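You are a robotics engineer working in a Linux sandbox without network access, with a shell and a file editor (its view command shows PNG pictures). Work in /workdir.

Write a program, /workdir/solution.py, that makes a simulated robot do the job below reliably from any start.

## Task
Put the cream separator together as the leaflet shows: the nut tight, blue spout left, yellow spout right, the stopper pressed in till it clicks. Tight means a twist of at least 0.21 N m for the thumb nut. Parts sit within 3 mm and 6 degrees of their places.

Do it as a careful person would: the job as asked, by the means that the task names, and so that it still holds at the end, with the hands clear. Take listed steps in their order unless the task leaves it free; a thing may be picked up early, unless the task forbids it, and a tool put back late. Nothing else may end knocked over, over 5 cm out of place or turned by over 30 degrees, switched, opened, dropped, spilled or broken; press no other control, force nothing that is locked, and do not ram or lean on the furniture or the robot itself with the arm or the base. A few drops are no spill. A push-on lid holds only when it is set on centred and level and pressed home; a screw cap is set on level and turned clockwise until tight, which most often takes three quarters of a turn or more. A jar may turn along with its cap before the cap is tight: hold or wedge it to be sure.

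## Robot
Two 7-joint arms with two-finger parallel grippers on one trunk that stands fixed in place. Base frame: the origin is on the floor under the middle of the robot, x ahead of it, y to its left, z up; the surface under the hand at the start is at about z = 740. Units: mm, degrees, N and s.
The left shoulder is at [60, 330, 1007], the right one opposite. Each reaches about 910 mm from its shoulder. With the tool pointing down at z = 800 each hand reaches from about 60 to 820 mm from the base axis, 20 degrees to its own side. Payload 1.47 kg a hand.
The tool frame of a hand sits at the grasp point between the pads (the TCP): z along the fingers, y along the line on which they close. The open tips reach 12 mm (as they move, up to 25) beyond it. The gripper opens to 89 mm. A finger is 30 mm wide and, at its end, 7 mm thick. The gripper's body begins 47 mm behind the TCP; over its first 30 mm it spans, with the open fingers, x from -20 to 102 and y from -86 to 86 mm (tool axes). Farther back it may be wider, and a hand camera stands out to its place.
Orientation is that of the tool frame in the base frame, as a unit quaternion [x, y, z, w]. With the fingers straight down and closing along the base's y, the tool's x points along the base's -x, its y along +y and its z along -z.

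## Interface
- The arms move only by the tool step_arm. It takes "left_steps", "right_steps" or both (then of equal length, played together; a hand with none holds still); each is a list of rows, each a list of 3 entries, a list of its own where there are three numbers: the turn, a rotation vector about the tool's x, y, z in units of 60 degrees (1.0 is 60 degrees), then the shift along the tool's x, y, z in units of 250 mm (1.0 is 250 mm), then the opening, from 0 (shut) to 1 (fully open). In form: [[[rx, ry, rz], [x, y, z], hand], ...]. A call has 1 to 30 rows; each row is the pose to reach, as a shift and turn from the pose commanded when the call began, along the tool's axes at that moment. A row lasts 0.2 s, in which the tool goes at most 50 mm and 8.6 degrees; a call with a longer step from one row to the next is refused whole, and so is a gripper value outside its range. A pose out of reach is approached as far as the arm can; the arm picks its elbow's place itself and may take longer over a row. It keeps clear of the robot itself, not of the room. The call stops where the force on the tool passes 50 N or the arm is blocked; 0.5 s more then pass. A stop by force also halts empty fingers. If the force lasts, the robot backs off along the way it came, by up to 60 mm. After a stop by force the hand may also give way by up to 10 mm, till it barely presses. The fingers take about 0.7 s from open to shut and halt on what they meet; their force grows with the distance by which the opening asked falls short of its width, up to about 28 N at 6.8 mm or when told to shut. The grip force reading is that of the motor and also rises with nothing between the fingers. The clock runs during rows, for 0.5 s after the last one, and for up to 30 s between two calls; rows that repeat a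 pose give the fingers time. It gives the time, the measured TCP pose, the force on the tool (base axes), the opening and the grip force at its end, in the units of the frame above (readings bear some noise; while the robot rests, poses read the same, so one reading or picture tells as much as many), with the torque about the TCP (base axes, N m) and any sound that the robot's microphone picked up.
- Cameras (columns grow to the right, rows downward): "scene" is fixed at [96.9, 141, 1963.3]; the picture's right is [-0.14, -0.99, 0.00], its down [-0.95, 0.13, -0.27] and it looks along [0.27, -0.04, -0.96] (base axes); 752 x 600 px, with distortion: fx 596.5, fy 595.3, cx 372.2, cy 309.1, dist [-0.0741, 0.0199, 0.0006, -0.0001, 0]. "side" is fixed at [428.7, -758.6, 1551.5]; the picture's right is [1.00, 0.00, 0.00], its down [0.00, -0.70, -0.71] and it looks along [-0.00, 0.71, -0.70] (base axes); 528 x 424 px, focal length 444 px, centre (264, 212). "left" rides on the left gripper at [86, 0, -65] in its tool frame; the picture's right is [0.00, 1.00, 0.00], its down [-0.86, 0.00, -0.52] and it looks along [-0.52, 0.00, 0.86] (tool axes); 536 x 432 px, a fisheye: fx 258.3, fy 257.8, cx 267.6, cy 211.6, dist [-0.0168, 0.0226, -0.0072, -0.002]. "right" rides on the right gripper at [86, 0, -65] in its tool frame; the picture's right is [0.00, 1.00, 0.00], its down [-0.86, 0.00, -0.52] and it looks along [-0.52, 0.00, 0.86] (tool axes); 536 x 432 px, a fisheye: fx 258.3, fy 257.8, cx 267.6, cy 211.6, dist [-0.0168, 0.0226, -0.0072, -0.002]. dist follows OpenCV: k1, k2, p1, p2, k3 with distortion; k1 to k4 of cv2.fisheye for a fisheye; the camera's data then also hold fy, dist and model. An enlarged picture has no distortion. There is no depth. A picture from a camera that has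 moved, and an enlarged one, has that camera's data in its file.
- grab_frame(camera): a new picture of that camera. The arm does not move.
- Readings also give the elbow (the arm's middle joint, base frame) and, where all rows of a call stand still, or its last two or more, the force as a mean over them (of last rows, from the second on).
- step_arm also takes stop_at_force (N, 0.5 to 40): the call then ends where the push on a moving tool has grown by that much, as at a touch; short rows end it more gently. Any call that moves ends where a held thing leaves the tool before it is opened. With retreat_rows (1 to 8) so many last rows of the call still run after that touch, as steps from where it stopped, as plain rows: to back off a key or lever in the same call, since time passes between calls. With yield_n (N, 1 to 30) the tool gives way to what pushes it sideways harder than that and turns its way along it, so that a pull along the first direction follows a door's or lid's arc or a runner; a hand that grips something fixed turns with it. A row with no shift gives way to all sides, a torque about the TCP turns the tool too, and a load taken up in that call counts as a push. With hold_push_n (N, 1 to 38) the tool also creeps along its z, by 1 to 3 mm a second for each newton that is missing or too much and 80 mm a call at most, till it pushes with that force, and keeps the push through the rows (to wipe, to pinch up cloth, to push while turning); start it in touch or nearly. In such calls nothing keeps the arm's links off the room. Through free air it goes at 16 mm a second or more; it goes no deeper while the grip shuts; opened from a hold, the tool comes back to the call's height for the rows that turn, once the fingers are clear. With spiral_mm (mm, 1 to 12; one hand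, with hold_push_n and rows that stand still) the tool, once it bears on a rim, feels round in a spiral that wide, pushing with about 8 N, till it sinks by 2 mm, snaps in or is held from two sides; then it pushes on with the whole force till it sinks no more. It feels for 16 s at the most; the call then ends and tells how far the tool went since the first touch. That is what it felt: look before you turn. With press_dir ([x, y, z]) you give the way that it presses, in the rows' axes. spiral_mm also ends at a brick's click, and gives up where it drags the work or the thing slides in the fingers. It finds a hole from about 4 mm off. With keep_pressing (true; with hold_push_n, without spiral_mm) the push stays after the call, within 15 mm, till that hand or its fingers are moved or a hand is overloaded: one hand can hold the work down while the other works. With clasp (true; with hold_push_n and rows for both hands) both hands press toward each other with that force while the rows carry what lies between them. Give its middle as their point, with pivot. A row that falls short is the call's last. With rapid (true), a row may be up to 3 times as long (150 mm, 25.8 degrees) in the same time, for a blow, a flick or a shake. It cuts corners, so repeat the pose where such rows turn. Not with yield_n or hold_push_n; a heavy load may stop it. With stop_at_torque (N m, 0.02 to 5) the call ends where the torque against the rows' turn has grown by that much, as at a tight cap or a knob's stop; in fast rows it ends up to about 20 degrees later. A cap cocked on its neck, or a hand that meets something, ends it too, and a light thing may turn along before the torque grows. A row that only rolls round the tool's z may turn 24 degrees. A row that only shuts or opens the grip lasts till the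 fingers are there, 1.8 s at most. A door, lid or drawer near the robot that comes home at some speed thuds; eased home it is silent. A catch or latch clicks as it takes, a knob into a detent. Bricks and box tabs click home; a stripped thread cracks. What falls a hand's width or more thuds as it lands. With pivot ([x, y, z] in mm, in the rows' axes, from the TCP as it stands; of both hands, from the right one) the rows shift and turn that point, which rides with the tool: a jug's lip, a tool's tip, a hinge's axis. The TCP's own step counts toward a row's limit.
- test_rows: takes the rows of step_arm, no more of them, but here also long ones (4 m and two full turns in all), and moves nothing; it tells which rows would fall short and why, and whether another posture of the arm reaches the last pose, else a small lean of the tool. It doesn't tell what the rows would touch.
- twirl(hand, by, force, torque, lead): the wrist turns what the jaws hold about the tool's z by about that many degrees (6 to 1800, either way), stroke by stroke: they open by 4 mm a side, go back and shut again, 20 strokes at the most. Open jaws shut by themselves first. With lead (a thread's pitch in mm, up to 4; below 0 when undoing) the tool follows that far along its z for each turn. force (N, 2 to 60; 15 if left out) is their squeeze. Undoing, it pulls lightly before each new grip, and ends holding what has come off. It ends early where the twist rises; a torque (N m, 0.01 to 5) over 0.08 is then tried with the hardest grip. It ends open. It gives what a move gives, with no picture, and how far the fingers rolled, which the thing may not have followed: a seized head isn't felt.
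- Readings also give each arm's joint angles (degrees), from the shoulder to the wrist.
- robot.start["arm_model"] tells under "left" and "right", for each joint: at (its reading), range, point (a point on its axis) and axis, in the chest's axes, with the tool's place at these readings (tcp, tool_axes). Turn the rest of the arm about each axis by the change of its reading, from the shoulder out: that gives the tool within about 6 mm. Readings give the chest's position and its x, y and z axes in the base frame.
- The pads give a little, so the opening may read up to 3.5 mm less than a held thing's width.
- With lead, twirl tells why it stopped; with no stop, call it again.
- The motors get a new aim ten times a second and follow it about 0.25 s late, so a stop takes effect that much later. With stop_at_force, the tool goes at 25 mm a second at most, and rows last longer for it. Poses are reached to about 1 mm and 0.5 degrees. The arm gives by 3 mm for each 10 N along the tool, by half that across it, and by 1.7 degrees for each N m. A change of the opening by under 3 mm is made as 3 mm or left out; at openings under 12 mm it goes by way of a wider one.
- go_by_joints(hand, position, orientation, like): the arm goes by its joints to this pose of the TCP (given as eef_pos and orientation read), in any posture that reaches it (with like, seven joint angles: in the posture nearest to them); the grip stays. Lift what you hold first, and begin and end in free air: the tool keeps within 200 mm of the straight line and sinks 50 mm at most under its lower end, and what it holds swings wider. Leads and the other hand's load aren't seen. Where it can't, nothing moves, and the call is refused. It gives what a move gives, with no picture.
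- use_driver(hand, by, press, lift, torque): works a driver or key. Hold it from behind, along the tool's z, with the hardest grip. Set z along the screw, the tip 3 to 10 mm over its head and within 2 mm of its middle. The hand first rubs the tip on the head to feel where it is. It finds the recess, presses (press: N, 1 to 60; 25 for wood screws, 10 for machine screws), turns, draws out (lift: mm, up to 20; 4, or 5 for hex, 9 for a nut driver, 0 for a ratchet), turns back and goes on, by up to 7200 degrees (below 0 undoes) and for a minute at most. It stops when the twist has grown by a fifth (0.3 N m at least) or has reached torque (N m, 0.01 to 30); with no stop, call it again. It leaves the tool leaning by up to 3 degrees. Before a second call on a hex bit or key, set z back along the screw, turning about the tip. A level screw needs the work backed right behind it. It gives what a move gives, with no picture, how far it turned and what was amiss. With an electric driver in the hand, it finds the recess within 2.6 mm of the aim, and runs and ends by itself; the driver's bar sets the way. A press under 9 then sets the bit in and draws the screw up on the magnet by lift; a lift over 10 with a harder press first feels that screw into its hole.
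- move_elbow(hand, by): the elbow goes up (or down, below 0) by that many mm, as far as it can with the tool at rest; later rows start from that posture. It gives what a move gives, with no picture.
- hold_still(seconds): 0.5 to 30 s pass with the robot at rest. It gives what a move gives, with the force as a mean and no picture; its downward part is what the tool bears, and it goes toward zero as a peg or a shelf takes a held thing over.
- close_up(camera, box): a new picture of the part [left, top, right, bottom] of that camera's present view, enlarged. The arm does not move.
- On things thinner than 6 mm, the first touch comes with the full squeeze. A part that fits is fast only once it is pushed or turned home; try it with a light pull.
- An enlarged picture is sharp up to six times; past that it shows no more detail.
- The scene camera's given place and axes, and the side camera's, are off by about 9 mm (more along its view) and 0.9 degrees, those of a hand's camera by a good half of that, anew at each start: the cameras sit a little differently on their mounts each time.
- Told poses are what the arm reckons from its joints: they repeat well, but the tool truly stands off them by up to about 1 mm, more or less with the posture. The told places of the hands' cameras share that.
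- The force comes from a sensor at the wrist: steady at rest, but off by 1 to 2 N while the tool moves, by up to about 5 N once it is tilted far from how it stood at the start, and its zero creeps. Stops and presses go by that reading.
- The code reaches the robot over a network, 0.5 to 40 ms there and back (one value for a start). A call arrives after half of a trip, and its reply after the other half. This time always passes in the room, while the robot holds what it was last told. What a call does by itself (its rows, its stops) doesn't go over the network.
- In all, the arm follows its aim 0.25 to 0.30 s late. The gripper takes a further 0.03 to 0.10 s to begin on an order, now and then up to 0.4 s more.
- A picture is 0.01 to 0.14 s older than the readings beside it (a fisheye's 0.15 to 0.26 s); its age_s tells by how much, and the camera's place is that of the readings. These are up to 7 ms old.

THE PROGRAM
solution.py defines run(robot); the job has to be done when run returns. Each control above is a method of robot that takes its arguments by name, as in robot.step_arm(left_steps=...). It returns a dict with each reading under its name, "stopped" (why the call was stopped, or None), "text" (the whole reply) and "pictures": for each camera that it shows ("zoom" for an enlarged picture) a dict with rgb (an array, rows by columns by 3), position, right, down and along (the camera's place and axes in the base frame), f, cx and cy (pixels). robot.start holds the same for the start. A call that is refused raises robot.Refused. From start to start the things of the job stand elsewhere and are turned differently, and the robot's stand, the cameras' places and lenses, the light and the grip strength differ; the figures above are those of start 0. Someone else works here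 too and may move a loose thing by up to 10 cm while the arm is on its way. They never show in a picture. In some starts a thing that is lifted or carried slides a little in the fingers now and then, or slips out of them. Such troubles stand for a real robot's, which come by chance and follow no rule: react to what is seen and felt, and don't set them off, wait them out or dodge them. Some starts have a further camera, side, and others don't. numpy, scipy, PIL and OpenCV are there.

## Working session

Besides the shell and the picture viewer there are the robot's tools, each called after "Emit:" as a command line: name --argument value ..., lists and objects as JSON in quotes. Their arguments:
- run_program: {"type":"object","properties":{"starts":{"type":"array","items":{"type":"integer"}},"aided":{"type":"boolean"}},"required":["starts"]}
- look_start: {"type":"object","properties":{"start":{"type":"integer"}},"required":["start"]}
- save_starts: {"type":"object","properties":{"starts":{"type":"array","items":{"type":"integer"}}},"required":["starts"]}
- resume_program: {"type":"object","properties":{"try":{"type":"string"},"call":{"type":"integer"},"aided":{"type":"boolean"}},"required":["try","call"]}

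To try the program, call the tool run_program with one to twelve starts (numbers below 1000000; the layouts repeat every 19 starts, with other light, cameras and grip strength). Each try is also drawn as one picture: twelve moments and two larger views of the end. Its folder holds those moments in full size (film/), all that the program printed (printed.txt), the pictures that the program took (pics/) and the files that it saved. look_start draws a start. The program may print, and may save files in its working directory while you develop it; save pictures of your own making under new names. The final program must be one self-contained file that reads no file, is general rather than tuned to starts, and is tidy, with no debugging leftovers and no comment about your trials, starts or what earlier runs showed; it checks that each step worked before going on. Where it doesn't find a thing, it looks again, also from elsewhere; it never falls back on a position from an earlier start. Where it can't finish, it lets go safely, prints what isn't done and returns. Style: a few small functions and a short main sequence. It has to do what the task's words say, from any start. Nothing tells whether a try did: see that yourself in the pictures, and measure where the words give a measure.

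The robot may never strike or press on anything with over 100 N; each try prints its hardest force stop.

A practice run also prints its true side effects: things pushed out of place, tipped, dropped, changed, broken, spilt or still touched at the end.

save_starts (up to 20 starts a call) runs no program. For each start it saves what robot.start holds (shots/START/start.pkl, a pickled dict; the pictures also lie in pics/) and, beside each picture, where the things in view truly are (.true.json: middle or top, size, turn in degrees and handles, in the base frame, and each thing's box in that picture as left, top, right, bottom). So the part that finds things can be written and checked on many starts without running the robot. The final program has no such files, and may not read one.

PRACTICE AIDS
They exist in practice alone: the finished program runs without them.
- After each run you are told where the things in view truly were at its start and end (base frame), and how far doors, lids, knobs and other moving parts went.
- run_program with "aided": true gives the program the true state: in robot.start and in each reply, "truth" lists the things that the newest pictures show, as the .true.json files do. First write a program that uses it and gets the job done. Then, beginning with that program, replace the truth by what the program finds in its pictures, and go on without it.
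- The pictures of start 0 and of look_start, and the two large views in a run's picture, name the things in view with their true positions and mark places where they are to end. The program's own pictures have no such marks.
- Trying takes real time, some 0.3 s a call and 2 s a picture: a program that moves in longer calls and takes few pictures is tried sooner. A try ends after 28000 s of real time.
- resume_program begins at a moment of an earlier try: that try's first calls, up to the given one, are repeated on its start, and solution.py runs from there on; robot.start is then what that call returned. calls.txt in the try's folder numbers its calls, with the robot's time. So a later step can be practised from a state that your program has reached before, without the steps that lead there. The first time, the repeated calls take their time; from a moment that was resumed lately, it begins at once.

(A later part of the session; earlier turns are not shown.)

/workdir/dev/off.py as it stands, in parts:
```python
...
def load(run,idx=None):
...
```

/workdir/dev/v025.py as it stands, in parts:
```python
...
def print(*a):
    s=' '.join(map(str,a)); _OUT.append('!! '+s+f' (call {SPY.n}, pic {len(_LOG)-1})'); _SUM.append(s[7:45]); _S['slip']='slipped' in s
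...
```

Emit:
run_program --starts '[57,58,59,60,61,62,63,64,65,66,67,68]' --aided true

```text
start 57: the program ran to its end; ended at 1065 s after 678 calls; force stops 0; side effects: none; picture: runs/025_start57/film.png
truly, at the start (base frame, mm): bowl foot middle [315.0, 180.0, 755.0], turned -111.0 degrees; rubber ring middle [369.0, 333.0, 744.0], turned 68.0 degrees; steel cone middle [432.0, 590.0, 749.0], turned -4.0 degrees; steel cone middle [719.0, 162.0, 749.0], turned -12.0 degrees; steel cone middle [404.0, 441.0, 749.0], turned 84.0 degrees; brass cone middle [467.0, 362.0, 749.0], turned 35.0 degrees; bowl hood middle [256.0, 294.0, 768.0], turned 64.0 degrees; blue spout middle [334.0, -35.0, 765.0], turned 105.0 degrees; yellow spout middle [488.0, -131.0, 764.0], turned -90.0 degrees; float chamber middle [405.0, -345.0, 761.0], turned 105.0 degrees; milk float middle [272.0, 439.0, 751.0], turned 55.0 degrees; milk tank middle [651.0, -259.0, 777.0], turned 70.0 degrees; thumb nut middle [420.0, 211.0, 747.0], turned 137.0 degrees; tank stopper middle [684.0, 109.0, 750.0], turned -57.0 degrees
truly, at the end (base frame, mm): bowl foot middle [430.0, 100.0, 809.0], turned -82.0 degrees; rubber ring middle [431.0, 99.0, 808.0], turned -32.0 degrees; steel cone middle [431.0, 100.0, 833.0], turned -70.0 degrees; steel cone middle [430.0, 100.0, 842.0], turned 31.0 degrees; steel cone middle [430.0, 100.0, 824.0], turned 38.0 degrees; brass cone middle [430.0, 100.0, 851.0], turned 1.0 degrees; bowl hood middle [430.0, 100.0, 840.0], turned 29.0 degrees; blue spout middle [429.0, 132.0, 816.0], turned 91.0 degrees; yellow spout middle [430.0, 68.0, 859.0], turned -92.0 degrees; float chamber middle [430.0, 100.0, 898.0], turned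 165.0 degrees; milk float middle [429.0, 101.0, 900.0], turned 25.0 degrees; milk tank middle [431.0, 100.0, 951.0], turned 114.0 degrees; thumb nut middle [430.0, 100.0, 876.0], turned 53.0 degrees; tank stopper middle [431.0, 100.0, 968.0], turned -38.0 degrees; tap block middle [570.0, 360.0, 751.0], turned -90.0 degrees
(bowl foot): it slipped out of the fin | (blue spout): it slipped out of the fi | (blue spout): it is no longer where it | arator is put together. | base [430 100] elbow 409 1068 real 1546

start 58: the program ran to its end; ended at 264 s after 210 calls; force stops 0; side effects: none; picture: runs/025_start58/film.png
truly, at the start (base frame, mm): bowl foot middle [374.0, 311.0, 755.0], turned 102.0 degrees; rubber ring middle [498.0, 230.0, 744.0], turned -177.0 degrees; steel cone middle [568.0, 379.0, 749.0], turned 108.0 degrees; steel cone middle [497.0, 397.0, 749.0], turned 5.0 degrees; steel cone middle [722.0, 92.0, 749.0], turned -154.0 degrees; brass cone middle [528.0, 502.0, 749.0], turned 13.0 degrees; bowl hood middle [517.0, 144.0, 768.0], turned 146.0 degrees; blue spout middle [406.0, -21.0, 765.0], turned 67.0 degrees; yellow spout middle [674.0, -180.0, 764.0], turned -35.0 degrees; float chamber middle [436.0, -478.0, 761.0], turned 148.0 degrees; milk float middle [727.0, 321.0, 751.0], turned -98.0 degrees; milk tank middle [622.0, -450.0, 777.0], turned 83.0 degrees; thumb nut middle [654.0, 141.0, 747.0], turned 55.0 degrees; tank stopper middle [734.0, 254.0, 750.0], turned 160.0 degrees
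truly, at the end (base frame, mm): bowl foot middle [530.0, 0.0, 809.0], turned 74.0 degrees; rubber ring middle [530.0, 0.0, 808.0], turned -172.0 degrees; steel cone middle [568.0, 379.0, 749.0], turned 108.0 degrees; steel cone middle [497.0, 397.0, 749.0], turned 5.0 degrees; steel cone middle [722.0, 92.0, 749.0], turned -154.0 degrees; brass cone middle [528.0, 502.0, 749.0], turned 13.0 degrees; bowl hood middle [517.0, 144.0, 768.0], turned 146.0 degrees; blue spout middle [406.0, -21.0, 765.0], turned 67.0 degrees; yellow spout middle [674.0, -180.0, 764.0], turned -35.0 degrees; float chamber middle [436.0, -478.0, 761.0], turned 148.0 degrees; milk float middle [727.0, 321.0, 751.0], turned -98.0 degrees; milk tank middle [622.0, -450.0, 777.0], turned 83.0 degrees; thumb nut middle [654.0, 141.0, 747.0], turned 55.0 degrees; tank stopper middle [734.0, 254.0, 750.0], turned 160.0 degrees; tap block middle [675.0, 237.0, 751.0], turned -100.0 degrees
(rubber ring): the left arm fell short | (rubber ring): the left arm fell short | (rubber ring): the left arm fell short | (rubber ring): the left arm fell short | (rubber ring): the left arm fell short | (rubber ring): the left arm fell short | (rubber ring): the left arm fell short | (rubber ring): the left arm fell short | e: put_on (rubber ring), put_on (steel | base [529 -1] elbow 395 1102 real 568

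start 59: the program ran to its end; ended at 1085 s after 667 calls; force stops 0; side effects: none; picture: runs/025_start59/film.png
truly, at the start (base frame, mm): bowl foot middle [323.0, -156.0, 755.0], turned 61.0 degrees; rubber ring middle [363.0, -44.0, 744.0], turned -146.0 degrees; steel cone middle [353.0, 120.0, 749.0], turned -47.0 degrees; steel cone middle [379.0, 252.0, 749.0], turned 75.0 degrees; steel cone middle [469.0, 18.0, 749.0], turned -43.0 degrees; brass cone middle [510.0, 125.0, 749.0], turned -126.0 degrees; bowl hood middle [343.0, 350.0, 768.0], turned -161.0 degrees; blue spout middle [333.0, -322.0, 765.0], turned -91.0 degrees; yellow spout middle [675.0, -225.0, 764.0], turned -86.0 degrees; float chamber middle [385.0, -502.0, 761.0], turned -69.0 degrees; milk float middle [657.0, 48.0, 751.0], turned 136.0 degrees; milk tank middle [622.0, -566.0, 777.0], turned 163.0 degrees; thumb nut middle [541.0, 17.0, 747.0], turned -43.0 degrees; tank stopper middle [741.0, -15.0, 750.0], turned -83.0 degrees; tap block middle [620.0, 160.0, 751.0], turned -90.0 degrees
truly, at the end (base frame, mm): bowl foot middle [480.0, -101.0, 809.0], turned 76.0 degrees; rubber ring middle [480.0, -100.0, 808.0], turned -115.0 degrees; steel cone middle [480.0, -101.0, 833.0], turned -74.0 degrees; steel cone middle [480.0, -101.0, 824.0], turned 46.0 degrees; steel cone middle [480.0, -101.0, 842.0], turned -104.0 degrees; brass cone middle [480.0, -101.0, 851.0], turned -161.0 degrees; bowl hood middle [479.0, -100.0, 840.0], turned 147.0 degrees; blue spout middle [480.0, -67.0, 816.0], turned 89.0 degrees; yellow spout middle [479.0, -133.0, 859.0], turned -89.0 degrees; float chamber middle [480.0, -101.0, 898.0], turned -23.0 degrees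; milk float middle [481.0, -101.0, 900.0], turned 121.0 degrees; milk tank middle [480.0, -100.0, 951.0], turned -151.0 degrees; thumb nut middle [480.0, -100.0, 875.0], turned -136.0 degrees; tank stopper middle [480.0, -100.0, 968.0], turned -149.0 degrees; tap block middle [620.0, 160.0, 751.0], turned -90.0 degrees
(brass cone): the fingers shut to 0.0  | arator is put together. | base [480 -100] elbow 550 1071 real 1547

start 60: the program ran to its end; ended at 984 s after 637 calls; force stops 0; side effects: none; picture: runs/025_start60/film.png
truly, at the start (base frame, mm): bowl foot middle [330.0, 13.0, 755.0], turned 147.0 degrees; rubber ring middle [672.0, 299.0, 744.0], turned 38.0 degrees; steel cone middle [330.0, 127.0, 749.0], turned 48.0 degrees; steel cone middle [507.0, 384.0, 749.0], turned 8.0 degrees; steel cone middle [406.0, 232.0, 749.0], turned -29.0 degrees; brass cone middle [739.0, -29.0, 749.0], turned 173.0 degrees; bowl hood middle [413.0, 144.0, 768.0], turned 11.0 degrees; blue spout middle [348.0, -257.0, 765.0], turned -97.0 degrees; yellow spout middle [513.0, -235.0, 764.0], turned -109.0 degrees; float chamber middle [423.0, -493.0, 761.0], turned 130.0 degrees; milk float middle [411.0, 392.0, 751.0], turned 115.0 degrees; milk tank middle [718.0, -414.0, 777.0], turned -51.0 degrees; thumb nut middle [511.0, 178.0, 747.0], turned -174.0 degrees; tank stopper middle [603.0, 113.0, 750.0], turned 135.0 degrees
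truly, at the end (base frame, mm): bowl foot middle [480.0, -50.0, 809.0], turned 134.0 degrees; rubber ring middle [480.0, -50.0, 808.0], turned 3.0 degrees; steel cone middle [480.0, -50.0, 824.0], turned 14.0 degrees; steel cone middle [480.0, -50.0, 842.0], turned -36.0 degrees; steel cone middle [480.0, -50.0, 833.0], turned -60.0 degrees; brass cone middle [480.0, -50.0, 851.0], turned 165.0 degrees; bowl hood middle [479.0, -50.0, 840.0], turned -3.0 degrees; blue spout middle [479.0, -19.0, 816.0], turned 93.0 degrees; yellow spout middle [480.0, -81.0, 859.0], turned -91.0 degrees; float chamber middle [480.0, -49.0, 898.0], turned -171.0 degrees; milk float middle [480.0, -50.0, 900.0], turned 70.0 degrees; milk tank middle [480.0, -49.0, 951.0], turned -51.0 degrees; thumb nut middle [480.0, -50.0, 876.0], turned -107.0 degrees; tank stopper middle [480.0, -49.0, 968.0], turned 44.0 degrees; tap block middle [620.0, 210.0, 751.0], turned -90.0 degrees
(brass cone): it slipped out of the fi | (milk float): the fingers shut to 0.0  | arator is put together. | base [480 -49] elbow 405 1129 real 1435

start 61: the program ran to its end; ended at 936 s after 588 calls; force stops 0; side effects: none; picture: runs/025_start61/film.png
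truly, at the start (base frame, mm): bowl foot middle [324.0, 217.0, 755.0], turned 19.0 degrees; rubber ring middle [409.0, 416.0, 744.0], turned 74.0 degrees; steel cone middle [570.0, 343.0, 749.0], turned 54.0 degrees; steel cone middle [545.0, 221.0, 749.0], turned -97.0 degrees; steel cone middle [451.0, 149.0, 749.0], turned 95.0 degrees; brass cone middle [320.0, -150.0, 749.0], turned 8.0 degrees; bowl hood middle [432.0, 64.0, 768.0], turned -153.0 degrees; blue spout middle [368.0, -297.0, 765.0], turned -93.0 degrees; yellow spout middle [526.0, -236.0, 764.0], turned 107.0 degrees; float chamber middle [443.0, -553.0, 761.0], turned -4.0 degrees; milk float middle [659.0, -3.0, 751.0], turned -158.0 degrees; milk tank middle [758.0, -425.0, 777.0], turned 15.0 degrees; thumb nut middle [540.0, 57.0, 747.0], turned 53.0 degrees; tank stopper middle [668.0, 101.0, 750.0], turned 70.0 degrees; tap block middle [620.0, 210.0, 751.0], turned -90.0 degrees
truly, at the end (base frame, mm): bowl foot middle [480.0, -50.0, 809.0], turned -13.0 degrees; rubber ring middle [480.0, -50.0, 808.0], turned -54.0 degrees; steel cone middle [480.0, -50.0, 842.0], turned 8.0 degrees; steel cone middle [480.0, -50.0, 833.0], turned -126.0 degrees; steel cone middle [480.0, -50.0, 824.0], turned 65.0 degrees; brass cone middle [480.0, -50.0, 851.0], turned 19.0 degrees; bowl hood middle [480.0, -49.0, 841.0], turned 142.0 degrees; blue spout middle [479.0, -18.0, 816.0], turned 90.0 degrees; yellow spout middle [480.0, -82.0, 859.0], turned -89.0 degrees; float chamber middle [479.0, -50.0, 898.0], turned 55.0 degrees; milk float middle [480.0, -50.0, 900.0], turned 173.0 degrees; milk tank middle [480.0, -50.0, 951.0], turned -15.0 degrees; thumb nut middle [480.0, -50.0,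 876.0], turned 106.0 degrees; tank stopper middle [480.0, -50.0, 968.0], turned 41.0 degrees; tap block middle [620.0, 210.0, 751.0], turned -90.0 degrees
arator is put together. | base [480 -50] elbow 523 1124 real 1397

start 62: the program ran to its end; ended at 995 s after 633 calls; force stops 0; side effects: none; picture: runs/025_start62/film.png
truly, at the start (base frame, mm): bowl foot middle [331.0, 64.0, 755.0], turned -20.0 degrees; rubber ring middle [345.0, 197.0, 744.0], turned -39.0 degrees; steel cone middle [443.0, 89.0, 749.0], turned -79.0 degrees; steel cone middle [388.0, 363.0, 749.0], turned 17.0 degrees; steel cone middle [654.0, 311.0, 749.0], turned -110.0 degrees; brass cone middle [533.0, 109.0, 749.0], turned -3.0 degrees; bowl hood middle [456.0, 216.0, 768.0], turned -7.0 degrees; blue spout middle [371.0, -175.0, 765.0], turned 117.0 degrees; yellow spout middle [580.0, -251.0, 764.0], turned 12.0 degrees; float chamber middle [393.0, -392.0, 761.0], turned 8.0 degrees; milk float middle [546.0, 273.0, 751.0], turned -17.0 degrees; milk tank middle [597.0, -514.0, 777.0], turned 76.0 degrees; thumb nut middle [396.0, -17.0, 747.0], turned 86.0 degrees; tank stopper middle [617.0, 82.0, 750.0], turned -147.0 degrees; tap block middle [620.0, 210.0, 751.0], turned -90.0 degrees
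truly, at the end (base frame, mm): bowl foot middle [480.0, -50.0, 809.0], turned -49.0 degrees; rubber ring middle [480.0, -50.0, 808.0], turned -149.0 degrees; steel cone middle [480.0, -50.0, 824.0], turned -94.0 degrees; steel cone middle [480.0, -50.0, 833.0], turned 8.0 degrees; steel cone middle [480.0, -50.0, 842.0], turned -155.0 degrees; brass cone middle [480.0, -50.0, 852.0], turned -20.0 degrees; bowl hood middle [480.0, -50.0, 841.0], turned -39.0 degrees; blue spout middle [481.0, -18.0, 816.0], turned 90.0 degrees; yellow spout middle [481.0, -82.0, 859.0], turned -89.0 degrees; float chamber middle [480.0, -50.0, 898.0], turned 53.0 degrees; milk float middle [480.0, -50.0, 900.0], turned -63.0 degrees; milk tank middle [481.0, -50.0, 951.0], turned 139.0 degrees; thumb nut middle [480.0, -50.0, 876.0], turned 139.0 degrees; tank stopper middle [481.0, -50.0, 968.0], turned -141.0 degrees; tap block middle [620.0, 210.0, 751.0], turned -90.0 degrees
(steel cone): it slipped out of the fi | arator is put together. | base [479 -50] elbow 444 1195 real 1469

start 63: the program ran to its end; ended at 968 s after 621 calls; force stops 0; side effects: none; picture: runs/025_start63/film.png
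truly, at the start (base frame, mm): bowl foot middle [525.0, 201.0, 755.0], turned -36.0 degrees; rubber ring middle [256.0, 435.0, 744.0], turned -52.0 degrees; steel cone middle [603.0, 79.0, 749.0], turned 43.0 degrees; steel cone middle [274.0, 44.0, 749.0], turned 75.0 degrees; steel cone middle [336.0, 284.0, 749.0], turned -167.0 degrees; brass cone middle [632.0, 362.0, 749.0], turned 108.0 degrees; bowl hood middle [489.0, 448.0, 768.0], turned -162.0 degrees; blue spout middle [324.0, -148.0, 765.0], turned -84.0 degrees; yellow spout middle [524.0, -116.0, 764.0], turned -67.0 degrees; float chamber middle [303.0, -364.0, 761.0], turned -166.0 degrees; milk float middle [337.0, 441.0, 751.0], turned 7.0 degrees; milk tank middle [534.0, -416.0, 777.0], turned 82.0 degrees; thumb nut middle [445.0, 214.0, 747.0], turned -76.0 degrees; tank stopper middle [634.0, 139.0, 750.0], turned -120.0 degrees; tap block middle [624.0, 210.0, 751.0], turned -91.0 degrees
truly, at the end (base frame, mm): bowl foot middle [430.0, 50.0, 809.0], turned -49.0 degrees; rubber ring middle [430.0, 50.0, 808.0], turned -80.0 degrees; steel cone middle [430.0, 50.0, 842.0], turned 14.0 degrees; steel cone middle [430.0, 50.0, 833.0], turned 104.0 degrees; steel cone middle [430.0, 51.0, 824.0], turned 177.0 degrees; brass cone middle [430.0, 50.0, 851.0], turned 65.0 degrees; bowl hood middle [430.0, 50.0, 840.0], turned 139.0 degrees; blue spout middle [429.0, 82.0, 816.0], turned 90.0 degrees; yellow spout middle [429.0, 18.0, 859.0], turned -90.0 degrees; float chamber middle [430.0, 50.0, 898.0], turned -155.0 degrees; milk float middle [431.0, 52.0, 900.0], turned -23.0 degrees; milk tank middle [430.0, 51.0, 951.0], turned 144.0 degrees; thumb nut middle [430.0, 50.0, 876.0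], turned 42.0 degrees; tank stopper middle [430.0, 51.0, 968.0], turned 52.0 degrees; tap block middle [624.0, 210.0, 751.0], turned -91.0 degrees
arator is put together. | base [430 50] elbow 562 982 real 1475

start 64: the program ran to its end; ended at 1206 s after 750 calls; force stops 0; side effects: none; picture: runs/025_start64/film.png
truly, at the start (base frame, mm): bowl foot middle [444.0, 229.0, 755.0], turned -153.0 degrees; rubber ring middle [330.0, -83.0, 744.0], turned -37.0 degrees; steel cone middle [749.0, -58.0, 749.0], turned 179.0 degrees; steel cone middle [353.0, 120.0, 749.0], turned -68.0 degrees; steel cone middle [348.0, 375.0, 749.0], turned -94.0 degrees; brass cone middle [335.0, 11.0, 749.0], turned 54.0 degrees; bowl hood middle [339.0, 271.0, 768.0], turned 94.0 degrees; blue spout middle [356.0, -263.0, 765.0], turned -83.0 degrees; yellow spout middle [664.0, -206.0, 764.0], turned -18.0 degrees; float chamber middle [409.0, -528.0, 761.0], turned -140.0 degrees; milk float middle [503.0, 409.0, 751.0], turned -179.0 degrees; milk tank middle [623.0, -503.0, 777.0], turned -44.0 degrees; thumb nut middle [587.0, 107.0, 747.0], turned -73.0 degrees; tank stopper middle [673.0, 130.0, 750.0], turned -180.0 degrees; tap block middle [620.0, 210.0, 751.0], turned -90.0 degrees
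truly, at the end (base frame, mm): bowl foot middle [480.0, -50.0, 809.0], turned 180.0 degrees; rubber ring middle [480.0, -49.0, 808.0], turned 15.0 degrees; steel cone middle [479.0, -50.0, 842.0], turned -167.0 degrees; steel cone middle [479.0, -50.0, 824.0], turned -98.0 degrees; steel cone middle [479.0, -50.0, 833.0], turned -154.0 degrees; brass cone middle [479.0, -50.0, 851.0], turned 43.0 degrees; bowl hood middle [480.0, -50.0, 840.0], turned 67.0 degrees; blue spout middle [480.0, -19.0, 816.0], turned 90.0 degrees; yellow spout middle [478.0, -82.0, 859.0], turned -90.0 degrees; float chamber middle [478.0, -49.0, 898.0], turned -83.0 degrees; milk float middle [478.0, -49.0, 900.0], turned 104.0 degrees; milk tank middle [478.0, -49.0, 951.0], turned 12.0 degrees; thumb nut middle [480.0, -50.0, 876.0], turned 3.0 degrees; tank stopper middle [478.0, -49.0, 968.0], turned 42.0 degrees; tap block middle [620.0, 210.0, 751.0], turned -90.0 degrees
(yellow spout): it slipped out of the  | (milk float): it slipped out of the fi | (tank stopper): it slipped out of the  | (tank stopper): it does not go down on | arator is put together. | base [480 -50] elbow 424 1140 real 1877

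start 65: the program ran to its end; ended at 935 s after 581 calls; force stops 0; side effects: none; picture: runs/025_start65/film.png
truly, at the start (base frame, mm): bowl foot middle [316.0, -132.0, 755.0], turned 101.0 degrees; rubber ring middle [357.0, -43.0, 744.0], turned 103.0 degrees; steel cone middle [639.0, 93.0, 749.0], turned -116.0 degrees; steel cone middle [481.0, 71.0, 749.0], turned 97.0 degrees; steel cone middle [327.0, 381.0, 749.0], turned 157.0 degrees; brass cone middle [360.0, 117.0, 749.0], turned -2.0 degrees; bowl hood middle [461.0, 287.0, 768.0], turned 10.0 degrees; blue spout middle [392.0, -294.0, 765.0], turned -112.0 degrees; yellow spout middle [657.0, -321.0, 764.0], turned 22.0 degrees; float chamber middle [339.0, -477.0, 761.0], turned -9.0 degrees; milk float middle [492.0, 368.0, 751.0], turned 91.0 degrees; milk tank middle [543.0, -535.0, 777.0], turned -14.0 degrees; thumb nut middle [558.0, 129.0, 747.0], turned -50.0 degrees; tank stopper middle [628.0, 246.0, 750.0], turned 140.0 degrees; tap block middle [552.0, 238.0, 751.0], turned -58.0 degrees
truly, at the end (base frame, mm): bowl foot middle [480.0, -51.0, 809.0], turned 85.0 degrees; rubber ring middle [481.0, -51.0, 808.0], turned 136.0 degrees; steel cone middle [480.0, -50.0, 833.0], turned -149.0 degrees; steel cone middle [480.0, -50.0, 824.0], turned -28.0 degrees; steel cone middle [480.0, -50.0, 842.0], turned 91.0 degrees; brass cone middle [480.0, -50.0, 851.0], turned -31.0 degrees; bowl hood middle [481.0, -50.0, 840.0], turned -34.0 degrees; blue spout middle [479.0, -18.0, 816.0], turned 91.0 degrees; yellow spout middle [480.0, -83.0, 859.0], turned -91.0 degrees; float chamber middle [480.0, -50.0, 898.0], turned 21.0 degrees; milk float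 middle [481.0, -50.0, 900.0], turned 46.0 degrees; milk tank middle [480.0, -49.0, 951.0], turned 45.0 degrees; thumb nut middle [480.0, -50.0, 875.0], turned -83.0 degrees; tank stopper middle [480.0, -49.0, 968.0], turned 43.0 degrees; tap block middle [552.0, 238.0, 751.0], turned -58.0 degrees
arator is put together. | base [480 -50] elbow 552 1140 real 1428

start 66: the program ran to its end; ended at 821 s after 392 calls; force stops 0; side effects: none; picture: runs/025_start66/film.png
truly, at the start (base frame, mm): bowl foot middle [542.0, 166.0, 755.0], turned -29.0 degrees; rubber ring middle [405.0, 365.0, 744.0], turned -76.0 degrees; steel cone middle [750.0, 59.0, 749.0], turned 164.0 degrees; steel cone middle [430.0, 534.0, 749.0], turned -68.0 degrees; steel cone middle [445.0, 264.0, 749.0], turned 166.0 degrees; brass cone middle [644.0, 201.0, 749.0], turned -175.0 degrees; bowl hood middle [497.0, 376.0, 768.0], turned 171.0 degrees; blue spout middle [425.0, -49.0, 765.0], turned 95.0 degrees; yellow spout middle [655.0, -121.0, 764.0], turned -174.0 degrees; float chamber middle [412.0, -458.0, 761.0], turned 72.0 degrees; milk float middle [464.0, 454.0, 751.0], turned 150.0 degrees; milk tank middle [592.0, -428.0, 777.0], turned -70.0 degrees; thumb nut middle [631.0, 380.0, 747.0], turned -156.0 degrees; tank stopper middle [706.0, 233.0, 750.0], turned 71.0 degrees; tap block middle [670.0, 310.0, 751.0], turned -90.0 degrees
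truly, at the end (base frame, mm): bowl foot middle [530.0, 50.0, 809.0], turned -150.0 degrees; rubber ring middle [39.0, 194.0, 50.0], turned -13.0 degrees; steel cone middle [750.0, 59.0, 749.0], turned 164.0 degrees; steel cone middle [430.0, 534.0, 749.0], turned -68.0 degrees; steel cone middle [446.0, 265.0, 749.0], turned 166.0 degrees; brass cone middle [644.0, 201.0, 749.0], turned -175.0 degrees; bowl hood middle [497.0, 376.0, 768.0], turned 171.0 degrees; blue spout middle [425.0, -49.0, 765.0], turned 95.0 degrees; yellow spout middle [655.0, -121.0, 764.0], turned -174.0 degrees; float chamber middle [412.0, -458.0, 761.0], turned 72.0 degrees; milk float middle [464.0, 454.0, 751.0], turned 150.0 degrees; milk tank middle [592.0, -428.0, 777.0], turned -70.0 degrees; thumb nut middle [631.0, 380.0, 747.0], turned -156.0 degrees; tank stopper middle [706.0, 233.0, 750.0], turned 71.0 degrees; tap block middle [670.0, 310.0, 751.0], turned -90.0 degrees
(rubber ring): it slipped out of the f | (rubber ring): it slipped out of the f | (rubber ring): it is nowhere to be see | (rubber ring): it is nowhere to be see | (rubber ring): it is nowhere to be see | (rubber ring): it is nowhere to be see | (rubber ring): it is nowhere to be see | (rubber ring): it is nowhere to be see | e: put_on (rubber ring), put_on (steel | base [530 50] elbow 609 1064 real 1911

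start 67: the program ran to its end; ended at 990 s after 608 calls; force stops 0; side effects: none; picture: runs/025_start67/film.png
truly, at the start (base frame, mm): bowl foot middle [636.0, 164.0, 755.0], turned -59.0 degrees; rubber ring middle [368.0, 26.0, 744.0], turned -95.0 degrees; steel cone middle [372.0, 361.0, 749.0], turned 148.0 degrees; steel cone middle [427.0, 138.0, 749.0], turned 104.0 degrees; steel cone middle [429.0, 264.0, 749.0], turned -133.0 degrees; brass cone middle [546.0, 375.0, 749.0], turned -106.0 degrees; bowl hood middle [376.0, 461.0, 768.0], turned 78.0 degrees; blue spout middle [359.0, -220.0, 765.0], turned -86.0 degrees; yellow spout middle [607.0, -132.0, 764.0], turned 6.0 degrees; float chamber middle [371.0, -476.0, 761.0], turned 117.0 degrees; milk float middle [503.0, 140.0, 751.0], turned -35.0 degrees; milk tank middle [558.0, -437.0, 777.0], turned -66.0 degrees; thumb nut middle [504.0, 301.0, 747.0], turned 127.0 degrees; tank stopper middle [599.0, 78.0, 757.0], turned 134.0 degrees; tap block middle [620.0, 260.0, 751.0], turned -90.0 degrees
truly, at the end (base frame, mm): bowl foot middle [481.0, 0.0, 809.0], turned -31.0 degrees; rubber ring middle [481.0, 0.0, 808.0], turned -90.0 degrees; steel cone middle [480.0, 0.0, 833.0], turned 102.0 degrees; steel cone middle [481.0, 0.0, 824.0], turned 89.0 degrees; steel cone middle [480.0, 0.0, 842.0], turned -167.0 degrees; brass cone middle [480.0, 0.0, 851.0], turned -162.0 degrees; bowl hood middle [481.0, 0.0, 840.0], turned -8.0 degrees; blue spout middle [480.0, 32.0, 816.0], turned 91.0 degrees; yellow spout middle [481.0, -32.0, 859.0], turned -89.0 degrees; float chamber middle [480.0, 0.0, 898.0], turned 176.0 degrees; milk float middle [481.0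, 0.0, 900.0], turned -125.0 degrees; milk tank middle [480.0, 0.0, 951.0], turned -21.0 degrees; thumb nut middle [480.0, 0.0, 875.0], turned 62.0 degrees; tank stopper middle [480.0, 0.0, 968.0], turned 112.0 degrees; tap block middle [620.0, 260.0, 751.0], turned -90.0 degrees
arator is put together. | base [480 -0] elbow 419 1149 real 1481

start 68: the program ran to its end; ended at 1048 s after 686 calls; force stops 0; side effects: none; picture: runs/025_start68/film.png
truly, at the start (base frame, mm): bowl foot middle [477.0, 21.0, 755.0], turned -137.0 degrees; rubber ring middle [491.0, 174.0, 744.0], turned -80.0 degrees; steel cone middle [433.0, 338.0, 749.0], turned 23.0 degrees; steel cone middle [488.0, -128.0, 749.0], turned -109.0 degrees; steel cone middle [763.0, 143.0, 749.0], turned 40.0 degrees; brass cone middle [795.0, -109.0, 749.0], turned 21.0 degrees; bowl hood middle [575.0, 304.0, 768.0], turned 6.0 degrees; blue spout middle [492.0, -303.0, 765.0], turned -113.0 degrees; yellow spout middle [680.0, -375.0, 764.0], turned -1.0 degrees; float chamber middle [478.0, -500.0, 761.0], turned 1.0 degrees; milk float middle [735.0, 379.0, 751.0], turned 86.0 degrees; milk tank middle [665.0, -549.0, 777.0], turned -98.0 degrees; thumb nut middle [653.0, 223.0, 747.0], turned -77.0 degrees; tank stopper middle [627.0, 110.0, 792.0], turned -123.0 degrees; tap block middle [627.0, 110.0, 751.0], turned -123.0 degrees
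truly, at the end (base frame, mm): bowl foot middle [580.0, -50.0, 809.0], turned -151.0 degrees; rubber ring middle [580.0, -50.0, 808.0], turned -90.0 degrees; steel cone middle [580.0, -50.0, 824.0], turned -3.0 degrees; steel cone middle [580.0, -50.0, 833.0], turned -76.0 degrees; steel cone middle [580.0, -50.0, 842.0], turned 44.0 degrees; brass cone middle [581.0, -50.0, 851.0], turned 16.0 degrees; bowl hood middle [580.0, -50.0, 840.0], turned -43.0 degrees; blue spout middle [582.0, -19.0, 816.0], turned 88.0 degrees; yellow spout middle [671.0, -369.0, 764.0], turned 4.0 degrees; float chamber middle [478.0, -500.0, 761.0], turned 1.0 degrees; milk float middle [735.0, 379.0, 751.0], turned 86.0 degrees; milk tank middle [665.0, -549.0, 777.0], turned -98.0 degrees; thumb nut middle [580.0, -50.0, 876.0], turned -44.0 degrees; tank stopper middle [627.0, 110.0, 792.0], turned -123.0 degrees; tap block middle [627.0, 110.0, 751.0], turned -123.0 degrees
(bowl foot): the fingers shut to 0.0 m | (yellow spout): the right arm fell sho | (yellow spout): the right arm fell sho | (yellow spout): the right arm fell sho | (yellow spout): the right arm fell sho | (yellow spout): the right arm fell sho | (yellow spout): the right arm fell sho | (yellow spout): the right arm fell sho | (yellow spout): the right arm fell sho | e: put_on (yellow spout), put_on (floa | base [580 -49] elbow 461 1011 real 1516
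```

```bash
cd /workdir && for s in 58 68; do echo "## $s"; grep -B4 -m1 -A8 'short:' runs/025_start$s/dbg.txt | cut -c1-190; done; echo; sed -n '/== put_on rubber/,$p' runs/025_start66/dbg.txt | cut -c1-150 | head -20; python dev/sm.py '025_start6[47]'; python dev/sm.py '025_start57'
```

```text
## 58
 hover p26 ev26 d[-0.4 -0.5 0.0 0.0 0.0 0.0] err[-1.4 -0.5 0.0] lean0/0
 held p27 ev21 d[-1.8 2.2 7.0 -4.4 -4.5 0.1] err[-2.1 -1.5 -3.8] lean6/1 w3.6
 held p28 ev20 d[0.5 -0.2 -0.7 0.0 0.0 -0.0] err[-1.0 -1.4 -4.4] lean0/5 w3.6
 lower [-0.4 -0.5 1.0]
  call 146 short: time_s: 211.7 left_eef_pos: [530.7, 4.3, 946.9] left_orientation: [0.956, -0.288, 0.055, 0.007] left_ft_force: [0.1, -0.1, 0.0] left_wrist_torque: [0.01, 0.02, 0.01] left_w
  call 147 short: time_s: 212.5 left_eef_pos: [530.7, 3.9, 947.2] left_orientation: [0.956, -0.288, 0.056, 0.007] left_ft_force: [-0.1, -0.3, -0.2] left_wrist_torque: [0.03, 0.0, 0.01] left_
  call 148 short: time_s: 213.3 left_eef_pos: [530.4, 3.9, 947.2] left_orientation: [0.956, -0.288, 0.056, 0.007] left_ft_force: [0.0, -0.1, -0.1] left_wrist_torque: [0.01, 0.0, 0.01] left_w
  call 149 short: time_s: 214.1 left_eef_pos: [530.4, 3.9, 947.1] left_orientation: [0.956, -0.288, 0.056, 0.007] left_ft_force: [-0.2, -0.2, -0.2] left_wrist_torque: [0.01, -0.02, 0.01] lef
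  call 150 short: time_s: 214.8 left_eef_pos: [530.4, 3.9, 947.2] left_orientation: [0.956, -0.288, 0.056, 0.007] left_ft_force: [0.0, -0.1, -0.1] left_wrist_torque: [0.01, 0.01, 0.01] left_
  call 151 short: time_s: 215.6 left_eef_pos: [530.4, 3.9, 947.2] left_orientation: [0.956, -0.288, 0.056, 0.007] left_ft_force: [0.0, -0.2, -0.1] left_wrist_torque: [0.03, 0.01, 0.01] left_
!! put_on (rubber ring): the left arm fell short of a pose (call 151, pic 28)
  call 154 short: time_s: 218.0 left_eef_pos: [530.4, 3.9, 947.1] left_orientation: [0.956, -0.288, 0.056, 0.007] left_ft_force: [-0.1, -0.2, 0.0] left_wrist_torque: [0.01, 0.0, 0.01] left_w
  call 155 short: time_s: 218.8 left_eef_pos: [530.4, 3.9, 947.1] left_orientation: [0.956, -0.288, 0.056, 0.007] left_ft_force: [-0.1, -0.2, -0.1] left_wrist_torque: [0.01, -0.01, 0.01] lef
## 68
 confirm p80 ev45 d[0.3 0.0 0.0 0.0 0.0 0.0] err[0.4 0.6 0.0] lean0/0
 plan right tw45 tilt0 [613 -338 796] tw-74 tilt0 [614 -13 891]
 hover p81 ev50 d[-0.4 -0.3 0.0 0.0 0.0 0.0] err[0.1 0.3 0.0] lean0/0
 held p82 ev41 d[-0.3 -0.6 0.2 5.2 -0.3 0.0] err[0.3 0.2 -0.3] lean5/5 w9.2
  call 428 short: time_s: 718.0 left_eef_pos: [400.0, 330.5, 1069.6] left_orientation: [1.0, 0.001, 0.001, 0.0] left_ft_force: [-0.3, -0.4, 0.1] left_wrist_torque: [0.05, -0.04, -0.03] left_
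  call 429 short: time_s: 718.7 left_eef_pos: [400.0, 330.4, 1069.6] left_orientation: [1.0, 0.001, 0.001, 0.0] left_ft_force: [-0.3, -0.3, 0.2] left_wrist_torque: [0.04, -0.04, -0.03] left_
  call 430 short: time_s: 719.4 left_eef_pos: [400.0, 330.4, 1069.6] left_orientation: [1.0, 0.001, 0.001, 0.0] left_ft_force: [-0.3, -0.4, 0.0] left_wrist_torque: [0.05, -0.04, -0.03] left_
  call 431 short: time_s: 720.1 left_eef_pos: [400.0, 330.4, 1069.6] left_orientation: [1.0, 0.001, 0.001, 0.0] left_ft_force: [-0.4, -0.7, 0.5] left_wrist_torque: [0.1, -0.05, -0.03] left_w
  call 432 short: time_s: 720.9 left_eef_pos: [400.0, 330.4, 1069.6] left_orientation: [1.0, 0.001, 0.001, 0.0] left_ft_force: [-0.3, -0.5, 0.2] left_wrist_torque: [0.06, -0.04, -0.04] left_
  call 433 short: time_s: 721.6 left_eef_pos: [400.0, 330.4, 1069.6] left_orientation: [1.0, 0.001, 0.001, 0.0] left_ft_force: [-0.4, -0.5, 0.3] left_wrist_torque: [0.07, -0.05, -0.03] left_
!! put_on (yellow spout): the right arm fell short of a pose (call 433, pic 82)
 confirm p85 ev41 d[-0.2 0.4 0.0 0.0 0.0 0.0] err[-0.5 0.7 0.0] lean0/0
 plan right tw45 tilt0 [612 -338 796] tw-74 tilt0 [614 -13 891]

== put_on rubber ring call 114 t 175 cpu 74
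 confirm p25 ev35 d[0.2 0.2 0.0 0.0 0.0 0.0] err[0.3 0.5 0.0] lean0/0
 plan left tw109 tilt35 [379 364 771] tw-3 tilt35 [541 74 835]
 hover p26 ev28 d[-0.3 -0.1 0.0 0.0 0.0 0.0] err[-0.0 0.4 0.0] lean0/0
  call 134: None stopped in row 7 (left hand): the held thing left the tool; the commanded pose is now the measured one
!! put_on (rubber ring): it slipped out of the fingers (call 134, pic 26)
  lies [369.0, 363.0, 744.0] t0
 confirm p29 ev37 d[0.1 0.3 0.0 0.0 0.0 0.0] err[0.8 0.2 0.0] lean0/0
 plan left tw108 tilt35 [396 361 771] tw5 tilt35 [515 28 835]
 hover p30 ev28 d[-0.3 -0.0 0.0 0.0 0.0 0.0] err[0.5 0.2 0.0] lean0/0
  call 158: thud stopped in row 15 (left hand): the held thing left the tool; the commanded pose is now the measured one
!! put_on (rubber ring): it slipped out of the fingers (call 158, pic 30)
  call 159: thud, thud None
  lies [39.0, 194.0, 50.0] t0
!! put_on (rubber ring): it is nowhere to be seen (call 207, pic 41)
!! put_on (rubber ring): it is nowhere to be seen (call 243, pic 49)
!! put_on (rubber ring): it is nowhere to be seen (call 279, pic 57)
!! put_on (rubber ring): it is nowhere to be seen (call 315, pic 65)
!! put_on (rubber ring): it is nowhere to be seen (call 351, pic 73)
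!! put_on (rubber ring): it is nowhere to be seen (call 389, pic 81)
# 64 L 7
== yellow spout call 385
  call 405: None stopped in row 8 (right hand): the held thing left the tool; the commanded pose is now the measured one
!! put_on (yellow spout): it slipped out of the fingers (call 405, pic 77)
  lies [650.0, -307.0, 764.0] t0
== milk float call 475
  call 497: thud stopped in row 7 (left hand): the held thing left the tool; the commanded pose is now the measured one
!! put_on (milk float): it slipped out of the fingers (call 497, pic 95)
  lies [470.0, 85.0, 751.0] t0
== tank stopper call 573
  call 612: thud, thud stopped in row 4 (right hand): the held thing left the tool; the commanded pose is now the measured one
!! put_on (tank stopper): it slipped out of the fingers (call 612, pic 115)
  lies [428.0, 133.0, 750.0] t88
 held p121 ev16 d[11.7 0.1 -0.3 0 -14.0 0] err[5.1 -3.7 1.8] lean14/5 w21.6
 held p122 ev22 d[8.3 0.3 -6.1 0.4 -4.6 0] err[8.6 -6.1 10.5] lean5/9 w21.6
 held p123 ev18 d[0 1.1 -3.0 1.0 1.9 0] err[7.1 -5.0 14.0] lean3/15 w21.6
 spiral [0.1 -2.0 16.6]
 held p124 ev19 d[2.5 -1.2 -2.9 -1.0 -6.4 0] err[9.2 -6.6 15.7] lean7/7 w21.6
 held p125 ev18 d[-0.9 0.3 0.7 0 0 0] err[6.9 -5.5 16.6] lean0/13 w21.6
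 spiral [1.1 -2.2 18.6]
 held p126 ev18 d[-1.3 -0.2 -0.6 -0.2 -4.4 0] err[7.2 -5.4 15.0] lean4/6 w21.6
 held p127 ev18 d[0.3 0.3 0 0 0 0] err[6.2 -4.4 16.6] lean0/11 w21.6
 spiral [0.6 -1.4 18.1]
!! put_on (tank stopper): it does not go down onto its seat (call 686, pic 127)
# 67 L 10
== free_stopper milk tank call 474
 cost 105.23395219183232
 confirm p99 ev15 d[0.5 -0.5 0 0 0 0.6] err[-0.5 2.1 0] lean88/88
# 57 L 0
== bowl foot call 85
  call 109: None stopped in row 4 (right hand): the held thing left the tool; the commanded pose is now the measured one
!! put_on (bowl foot): it slipped out of the fingers (call 109, pic 20)
  lies [316.0, 180.0, 755.0] t0
== blue spout call 376
  call 396: None stopped in row 5 (left hand): the held thing left the tool; the commanded pose is now the measured one
!! put_on (blue spout): it slipped out of the fingers (call 396, pic 74)
  lies [312.0, -62.0, 765.0] t0
 hover p78 ev2 d[3.1 0 0 0 0 0] err[-40.1 -40.3 0.5] lean0/0
!! put_on (blue spout): it is no longer where it was (call 416, pic 78)
== free_stopper milk tank call 552
 cost 100.35100632261171
```

```bash
cd /workdir && ls runs/025_start58; grep -E '^ *(14[3-8])\b' runs/025_start58/calls.txt | cut -c1-300; python - <<'EOF'
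import pickle
for s,idx in((58,range(22,29)),(68,range(78,88))):
    L=pickle.load(open(f'/workdir/runs/025_start{s}/log.pkl','rb'))
    for i in idx:
        l=L[i]; print(s,i,l['tag'][:14],l['side'],l['rd'][l['side']+'_eef_pos'],l['rd'][l['side']+'_joint angles'],l['rd'][l['side']+'_elbow'])
S=pickle.load(open('/workdir/shots/0/start.pkl','rb'))
for s in('left','right'): print([j['range'] for j in S['arm_model'][s]['joints']] if 'joints' in S['arm_model'][s] else S['arm_model'][s])
EOF
grep -h 'plan\|confirm' runs/025_start58/dbg.txt | tail -2
```

```text
calls.txt
dbg.txt
film
film.png
log.pkl
pics
printed.txt
solution.py
143 207.0 s step_arm
144 207.9 s step_arm
145 209.7 s step_arm
146 211.7 s step_arm
147 212.5 s step_arm
148 213.3 s step_arm
58 22 inspect bowl f left [529.1, -0.2, 946.7] [20.7, 21.7, 17.4, 93.1, -7.2, 66.3, 4.8] [199.1, 261.1, 1261.0]
58 23 view left [433.7, 244.1, 961.0] [8.3, -27.7, 4.4, 149.2, 3.3, 42.6, -2.6] [-29.9, 339.0, 1291.1]
58 24 portrait left [511.4, 252.2, 960.2] [5.7, -12.2, 3.9, 136.4, 1.5, 39.7, -1.0] [49.0, 328.2, 1303.9]
58 25 confirm rubber left [375.3, 232.1, 961.5] [11.7, -41.0, 5.2, 157.7, 5.3, 47.2, -4.3] [-91.0, 356.0, 1262.0]
58 26 hover rubber r left [508.1, 254.0, 839.7] [76.1, 3.7, -62.3, 145.1, 94.6, 11.9, -106.1] [115.9, 299.1, 1298.0]
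58 27 held rubber ri left [542.3, 22.5, 941.5] [33.2, 4.7, -1.2, 131.6, -8.1, 8.9, 10.0] [123.9, 289.0, 1295.0]
58 28 held rubber ri left [537.5, 24.7, 947.6] [38.7, 3.2, -9.3, 133.1, -37.6, 5.5, 37.6] [119.1, 293.9, 1296.8]
68 78 view right [581.7, -369.0, 962.4] [100.6, -69.9, -73.3, 116.7, -75.9, 83.8, 45.8] [159.0, -585.9, 1122.0]
68 79 portrait right [504.3, -381.5, 962.6] [86.6, -72.9, -65.6, 131.2, -73.0, 85.7, 49.8] [92.1, -606.0, 1114.0]
68 80 confirm yellow right [660.6, -354.3, 964.0] [115.8, -68.5, -80.3, 99.3, -77.7, 83.1, 40.5] [224.0, -549.9, 1121.9]
68 81 hover yellow s right [613.7, -337.1, 840.6] [119.4, -77.7, -87.8, 100.8, -77.2, 89.6, -3.5] [246.0, -553.0, 1071.1]
68 82 held yellow sp right [615.0, -13.8, 967.8] [172.6, -60.1, -99.9, 63.7, -59.5, 95.5, 100.0] [323.1, -312.0, 1144.9]
68 83 view right [579.6, -367.2, 962.4] [103.8, -77.9, -69.3, 116.6, -81.8, 92.2, 47.7] [175.1, -593.0, 1086.0]
68 84 portrait right [502.8, -382.7, 963.0] [90.5, -82.3, -62.9, 131.2, -78.4, 94.4, 51.3] [108.8, -617.0, 1069.8]
68 85 confirm yellow right [658.3, -355.3, 963.0] [117.2, -76.7, -74.4, 99.6, -84.7, 90.5, 41.8] [234.0, -558.0, 1088.1]
68 86 hover yellow s right [612.1, -337.2, 840.7] [119.9, -83.7, -83.2, 101.0, -82.6, 95.5, -2.1] [250.0, -556.0, 1045.0]
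68 87 held yellow sp right [613.8, -15.5, 969.3] [170.8, -64.7, -91.8, 64.5, -66.1, 98.8, 101.8] [331.0, -320.9, 1131.0]
{'at': [49.12, -35.01, -25.7, 116.37, -14.53, 95.67, -153.91], 'range': [[-175.0, 175.0], [-116.0, 118.0], [-175.0, 175.0], [-3.0, 181.0], [-175.0, 175.0], [-95.0, 178.0], [-175.0, 175.0]], 'point': [[60.0, 330.0, 0.0], [60.0, 330.0, 0.0], [-50.0, 457.1, 240.0], [-7.4, 442.7, 267.1], [300.4, 313.2, 375.8], [300.4, 313.2, 375.8], [368.7, 279.8, 278.8]], 'axis': [[0.0, 0.0, -1.0], [0.7561, 0.6544, 0.0], [0.3754, -0.4338, -0.8191], [0.4489, 0.8583, -0.2488], [-0.8933, 0.4384, -0.0993], [0.4405, 0.8978, 0.0009], [-0.0008, -0.0006, 1.0]], 'slides': [False, False, False, False, False, False, False], 'tcp': [368.8, 279.9, 129.0], 'tool_axes': [[-1.0, 0.0007, -0.0008], [0.0007, 1.0, 0.0006], [0.0008, 0.0006, -1.0]]}
{'at': [29.48, 2.48, 5.67, 91.33, -0.31, 86.18, -144.79], 'range': [[-175.0, 175.0], [-116.0, 118.0], [-175.0, 175.0], [-3.0, 181.0], [-175.0, 175.0], [-95.0, 178.0], [-175.0, 175.0]], 'point': [[60.0, -330.0, 0.0], [60.0, -330.0, 0.0], [71.0, -323.8, 292.7], [113.9, -293.6, 290.5], [397.7, -94.1, 345.1], [397.7, -94.1, 345.1], [459.9, -50.4, 248.1]], 'axis': [[0.0, 0.0, 1.0], [-0.4921, 0.8706, 0.0], [0.0377, 0.0213, 0.9991], [-0.5756, 0.8178, 0.0043], [0.8158, 0.5745, -0.0663], [-0.5759, 0.8176, -0.0012], [0.0009, -0.0008, -1.0]], 'slides': [False, False, False, False, False, False, False], 'tcp': [460.1, -50.5, 98.3], 'tool_axes': [[-1.0, 0.0009, -0.0009], [0.0009, 1.0, -0.0008], [0.0009, -0.0008, -1.0]]}
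 confirm p25 ev34 d[0.0 -0.1 0.0 0.0 0.0 0.0] err[-1.0 -0.0 0.0] lean0/0
 plan left tw-29 tilt35 [509 254 771] tw3 tilt35 [541 23 835]
```

```bash
cd /workdir && cat > solution.py <<'EOF'
import numpy as np
def run(robot):
    r=robot.hold_still(seconds=.5); s='left' if r['time_s']<400 else 'right'
    def show(t,r): print(t,r['time_s'],r[s+'_eef_pos'],r[s+'_joint angles'],r[s+'_elbow'],r['stopped'],r['text'].splitlines()[-1][:150])
    show('at',r)
    for by in (300,300):
        try: r=robot.move_elbow(hand=s,by=by); show('elbow',r)
        except robot.Refused as e: print(e)
    if s=='left':
      for dz in (0,100):
        try: r=robot.go_by_joints(hand=s,position=(np.array(r[s+'_eef_pos'])+(0,0,dz)).tolist(),orientation=list(r[s+'_orientation']),like=[35,0,0,100,0,70,0]); show('go',r); break
        except robot.Refused as e: print(e)
EOF
```

```text
(no output)
```

Emit:
resume_program --try "025_start58" --call 147

```text
start 58: the program ran to its end; ended at 220 s after 4 calls; force stops 0; side effects: none; picture: runs/026_start58/film.png
truly, at the start (base frame, mm): bowl foot middle [374.0, 311.0, 755.0], turned 102.0 degrees; rubber ring middle [498.0, 230.0, 744.0], turned -177.0 degrees; steel cone middle [568.0, 379.0, 749.0], turned 108.0 degrees; steel cone middle [497.0, 397.0, 749.0], turned 5.0 degrees; steel cone middle [722.0, 92.0, 749.0], turned -154.0 degrees; brass cone middle [528.0, 502.0, 749.0], turned 13.0 degrees; bowl hood middle [517.0, 144.0, 768.0], turned 146.0 degrees; blue spout middle [406.0, -21.0, 765.0], turned 67.0 degrees; yellow spout middle [674.0, -180.0, 764.0], turned -35.0 degrees; float chamber middle [436.0, -478.0, 761.0], turned 148.0 degrees; milk float middle [727.0, 321.0, 751.0], turned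 -98.0 degrees; milk tank middle [622.0, -450.0, 777.0], turned 83.0 degrees; thumb nut middle [654.0, 141.0, 747.0], turned 55.0 degrees; tank stopper middle [734.0, 254.0, 750.0], turned 160.0 degrees
truly, at the end (base frame, mm): bowl foot middle [530.0, 0.0, 809.0], turned 74.0 degrees; rubber ring middle [530.0, 0.0, 808.0], turned -172.0 degrees; steel cone middle [568.0, 379.0, 749.0], turned 108.0 degrees; steel cone middle [497.0, 397.0, 749.0], turned 5.0 degrees; steel cone middle [722.0, 92.0, 749.0], turned -154.0 degrees; brass cone middle [528.0, 502.0, 749.0], turned 13.0 degrees; bowl hood middle [517.0, 144.0, 768.0], turned 146.0 degrees; blue spout middle [406.0, -21.0, 765.0], turned 67.0 degrees; yellow spout middle [674.0, -180.0, 764.0], turned -35.0 degrees; float chamber middle [436.0, -478.0, 761.0], turned 148.0 degrees; milk float middle [727.0, 321.0, 751.0], turned -98.0 degrees; milk tank middle [622.0, -450.0, 777.0], turned 83.0 degrees; thumb nut middle [654.0, 141.0, 747.0], turned 55.0 degrees; tank stopper middle [734.0, 254.0, 750.0], turned 160.0 degrees; tap block middle [675.0, 237.0, 751.0], turned -100.0 degrees
at 213.5 [530.7, 4.0, 947.1] [46.2, 67.7, -70.2, 28.4, -117.1, -94.3, 165.7] [287.9, 164.0, 1102.2] None chest axes: [[1.0, 0.0, 0.0], [0.0, 1.0, 0.0], [0.0, 0.0, 1.0]]
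elbow 214.4 [530.7, 4.0, 947.0] [46.2, 67.7, -70.2, 28.4, -117.1, -94.3, 165.7] [287.9, 164.0, 1102.2] None chest axes: [[1.0, 0.0, 0.0], [0.0, 1.0, 0.0], [0.0, 0.0, 1.0]]
elbow 215.3 [530.7, 4.0, 947.0] [46.2, 67.7, -70.2, 28.4, -117.1, -94.3, 165.7] [287.9, 164.0, 1102.2] None chest axes: [[1.0, 0.0, 0.0], [0.0, 1.0, 0.0], [0.0, 0.0, 1.0]]
go 220.2 [530.2, 3.6, 947.5] [36.4, 15.8, -1.4, 101.9, -1.0, 56.0, 2.1] [165.1, 254.2, 1275.0] None chest axes: [[1.0, 0.0, 0.0], [0.0, 1.0, 0.0], [0.0, 0.0, 1.0]]
```

Emit:
resume_program --try "025_start68" --call 428

```text
start 68: the program ran to its end; ended at 721 s after 3 calls; force stops 0; side effects: sr cream is still touched; picture: runs/027_start68/film.png
truly, at the start (base frame, mm): bowl foot middle [477.0, 21.0, 755.0], turned -137.0 degrees; rubber ring middle [491.0, 174.0, 744.0], turned -80.0 degrees; steel cone middle [433.0, 338.0, 749.0], turned 23.0 degrees; steel cone middle [488.0, -128.0, 749.0], turned -109.0 degrees; steel cone middle [763.0, 143.0, 749.0], turned 40.0 degrees; brass cone middle [795.0, -109.0, 749.0], turned 21.0 degrees; bowl hood middle [575.0, 304.0, 768.0], turned 6.0 degrees; blue spout middle [492.0, -303.0, 765.0], turned -113.0 degrees; yellow spout middle [680.0, -375.0, 764.0], turned -1.0 degrees; float chamber middle [478.0, -500.0, 761.0], turned 1.0 degrees; milk float middle [735.0, 379.0, 751.0], turned 86.0 degrees; milk tank middle [665.0, -549.0, 777.0], turned -98.0 degrees; thumb nut middle [653.0, 223.0, 747.0], turned -77.0 degrees; tank stopper middle [627.0, 110.0, 792.0], turned -123.0 degrees; tap block middle [627.0, 110.0, 751.0], turned -123.0 degrees
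truly, at the end (base frame, mm): bowl foot middle [580.0, -50.0, 809.0], turned -151.0 degrees; rubber ring middle [580.0, -50.0, 808.0], turned -90.0 degrees; steel cone middle [580.0, -50.0, 824.0], turned -3.0 degrees; steel cone middle [580.0, -50.0, 833.0], turned -76.0 degrees; steel cone middle [580.0, -50.0, 842.0], turned 44.0 degrees; brass cone middle [581.0, -50.0, 851.0], turned 16.0 degrees; bowl hood middle [580.0, -50.0, 840.0], turned -43.0 degrees; blue spout middle [582.0, -19.0, 816.0], turned 88.0 degrees; yellow spout middle [581.0, -81.0, 932.0], turned -91.0 degrees; float chamber middle [478.0, -500.0, 761.0], turned 1.0 degrees; milk float middle [735.0, 379.0, 751.0], turned 86.0 degrees; milk tank middle [665.0, -549.0, 777.0], turned -98.0 degrees; thumb nut middle [580.0, -50.0, 876.0], turned -44.0 degrees; tank stopper middle [627.0, 110.0, 792.0], turned -123.0 degrees; tap block middle [627.0, 110.0, 751.0], turned -123.0 degrees; separator leaflet middle [918.0, 272.0, 873.0], turned -89.0 degrees
at 719.0 [615.3, -13.9, 968.3] [175.3, -65.9, -91.8, 58.6, -68.4, 103.3, 100.5] [332.0, -300.0, 1125.0] None chest axes: [[1.0, 0.0, 0.0], [0.0, 1.0, 0.0], [0.0, 0.0, 1.0]]
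elbow 719.8 [615.4, -14.0, 968.3] [175.3, -64.3, -94.6, 58.8, -65.7, 101.9, 100.0] [328.8, -300.0, 1129.9] None chest axes: [[1.0, 0.0, 0.0], [0.0, 1.0, 0.0], [0.0, 0.0, 1.0]]
elbow 720.7 [615.4, -13.9, 968.3] [175.3, -64.3, -94.5, 58.8, -65.7, 101.9, 100.0] [328.8, -300.0, 1129.9] None chest axes: [[1.0, 0.0, 0.0], [0.0, 1.0, 0.0], [0.0, 0.0, 1.0]]
```

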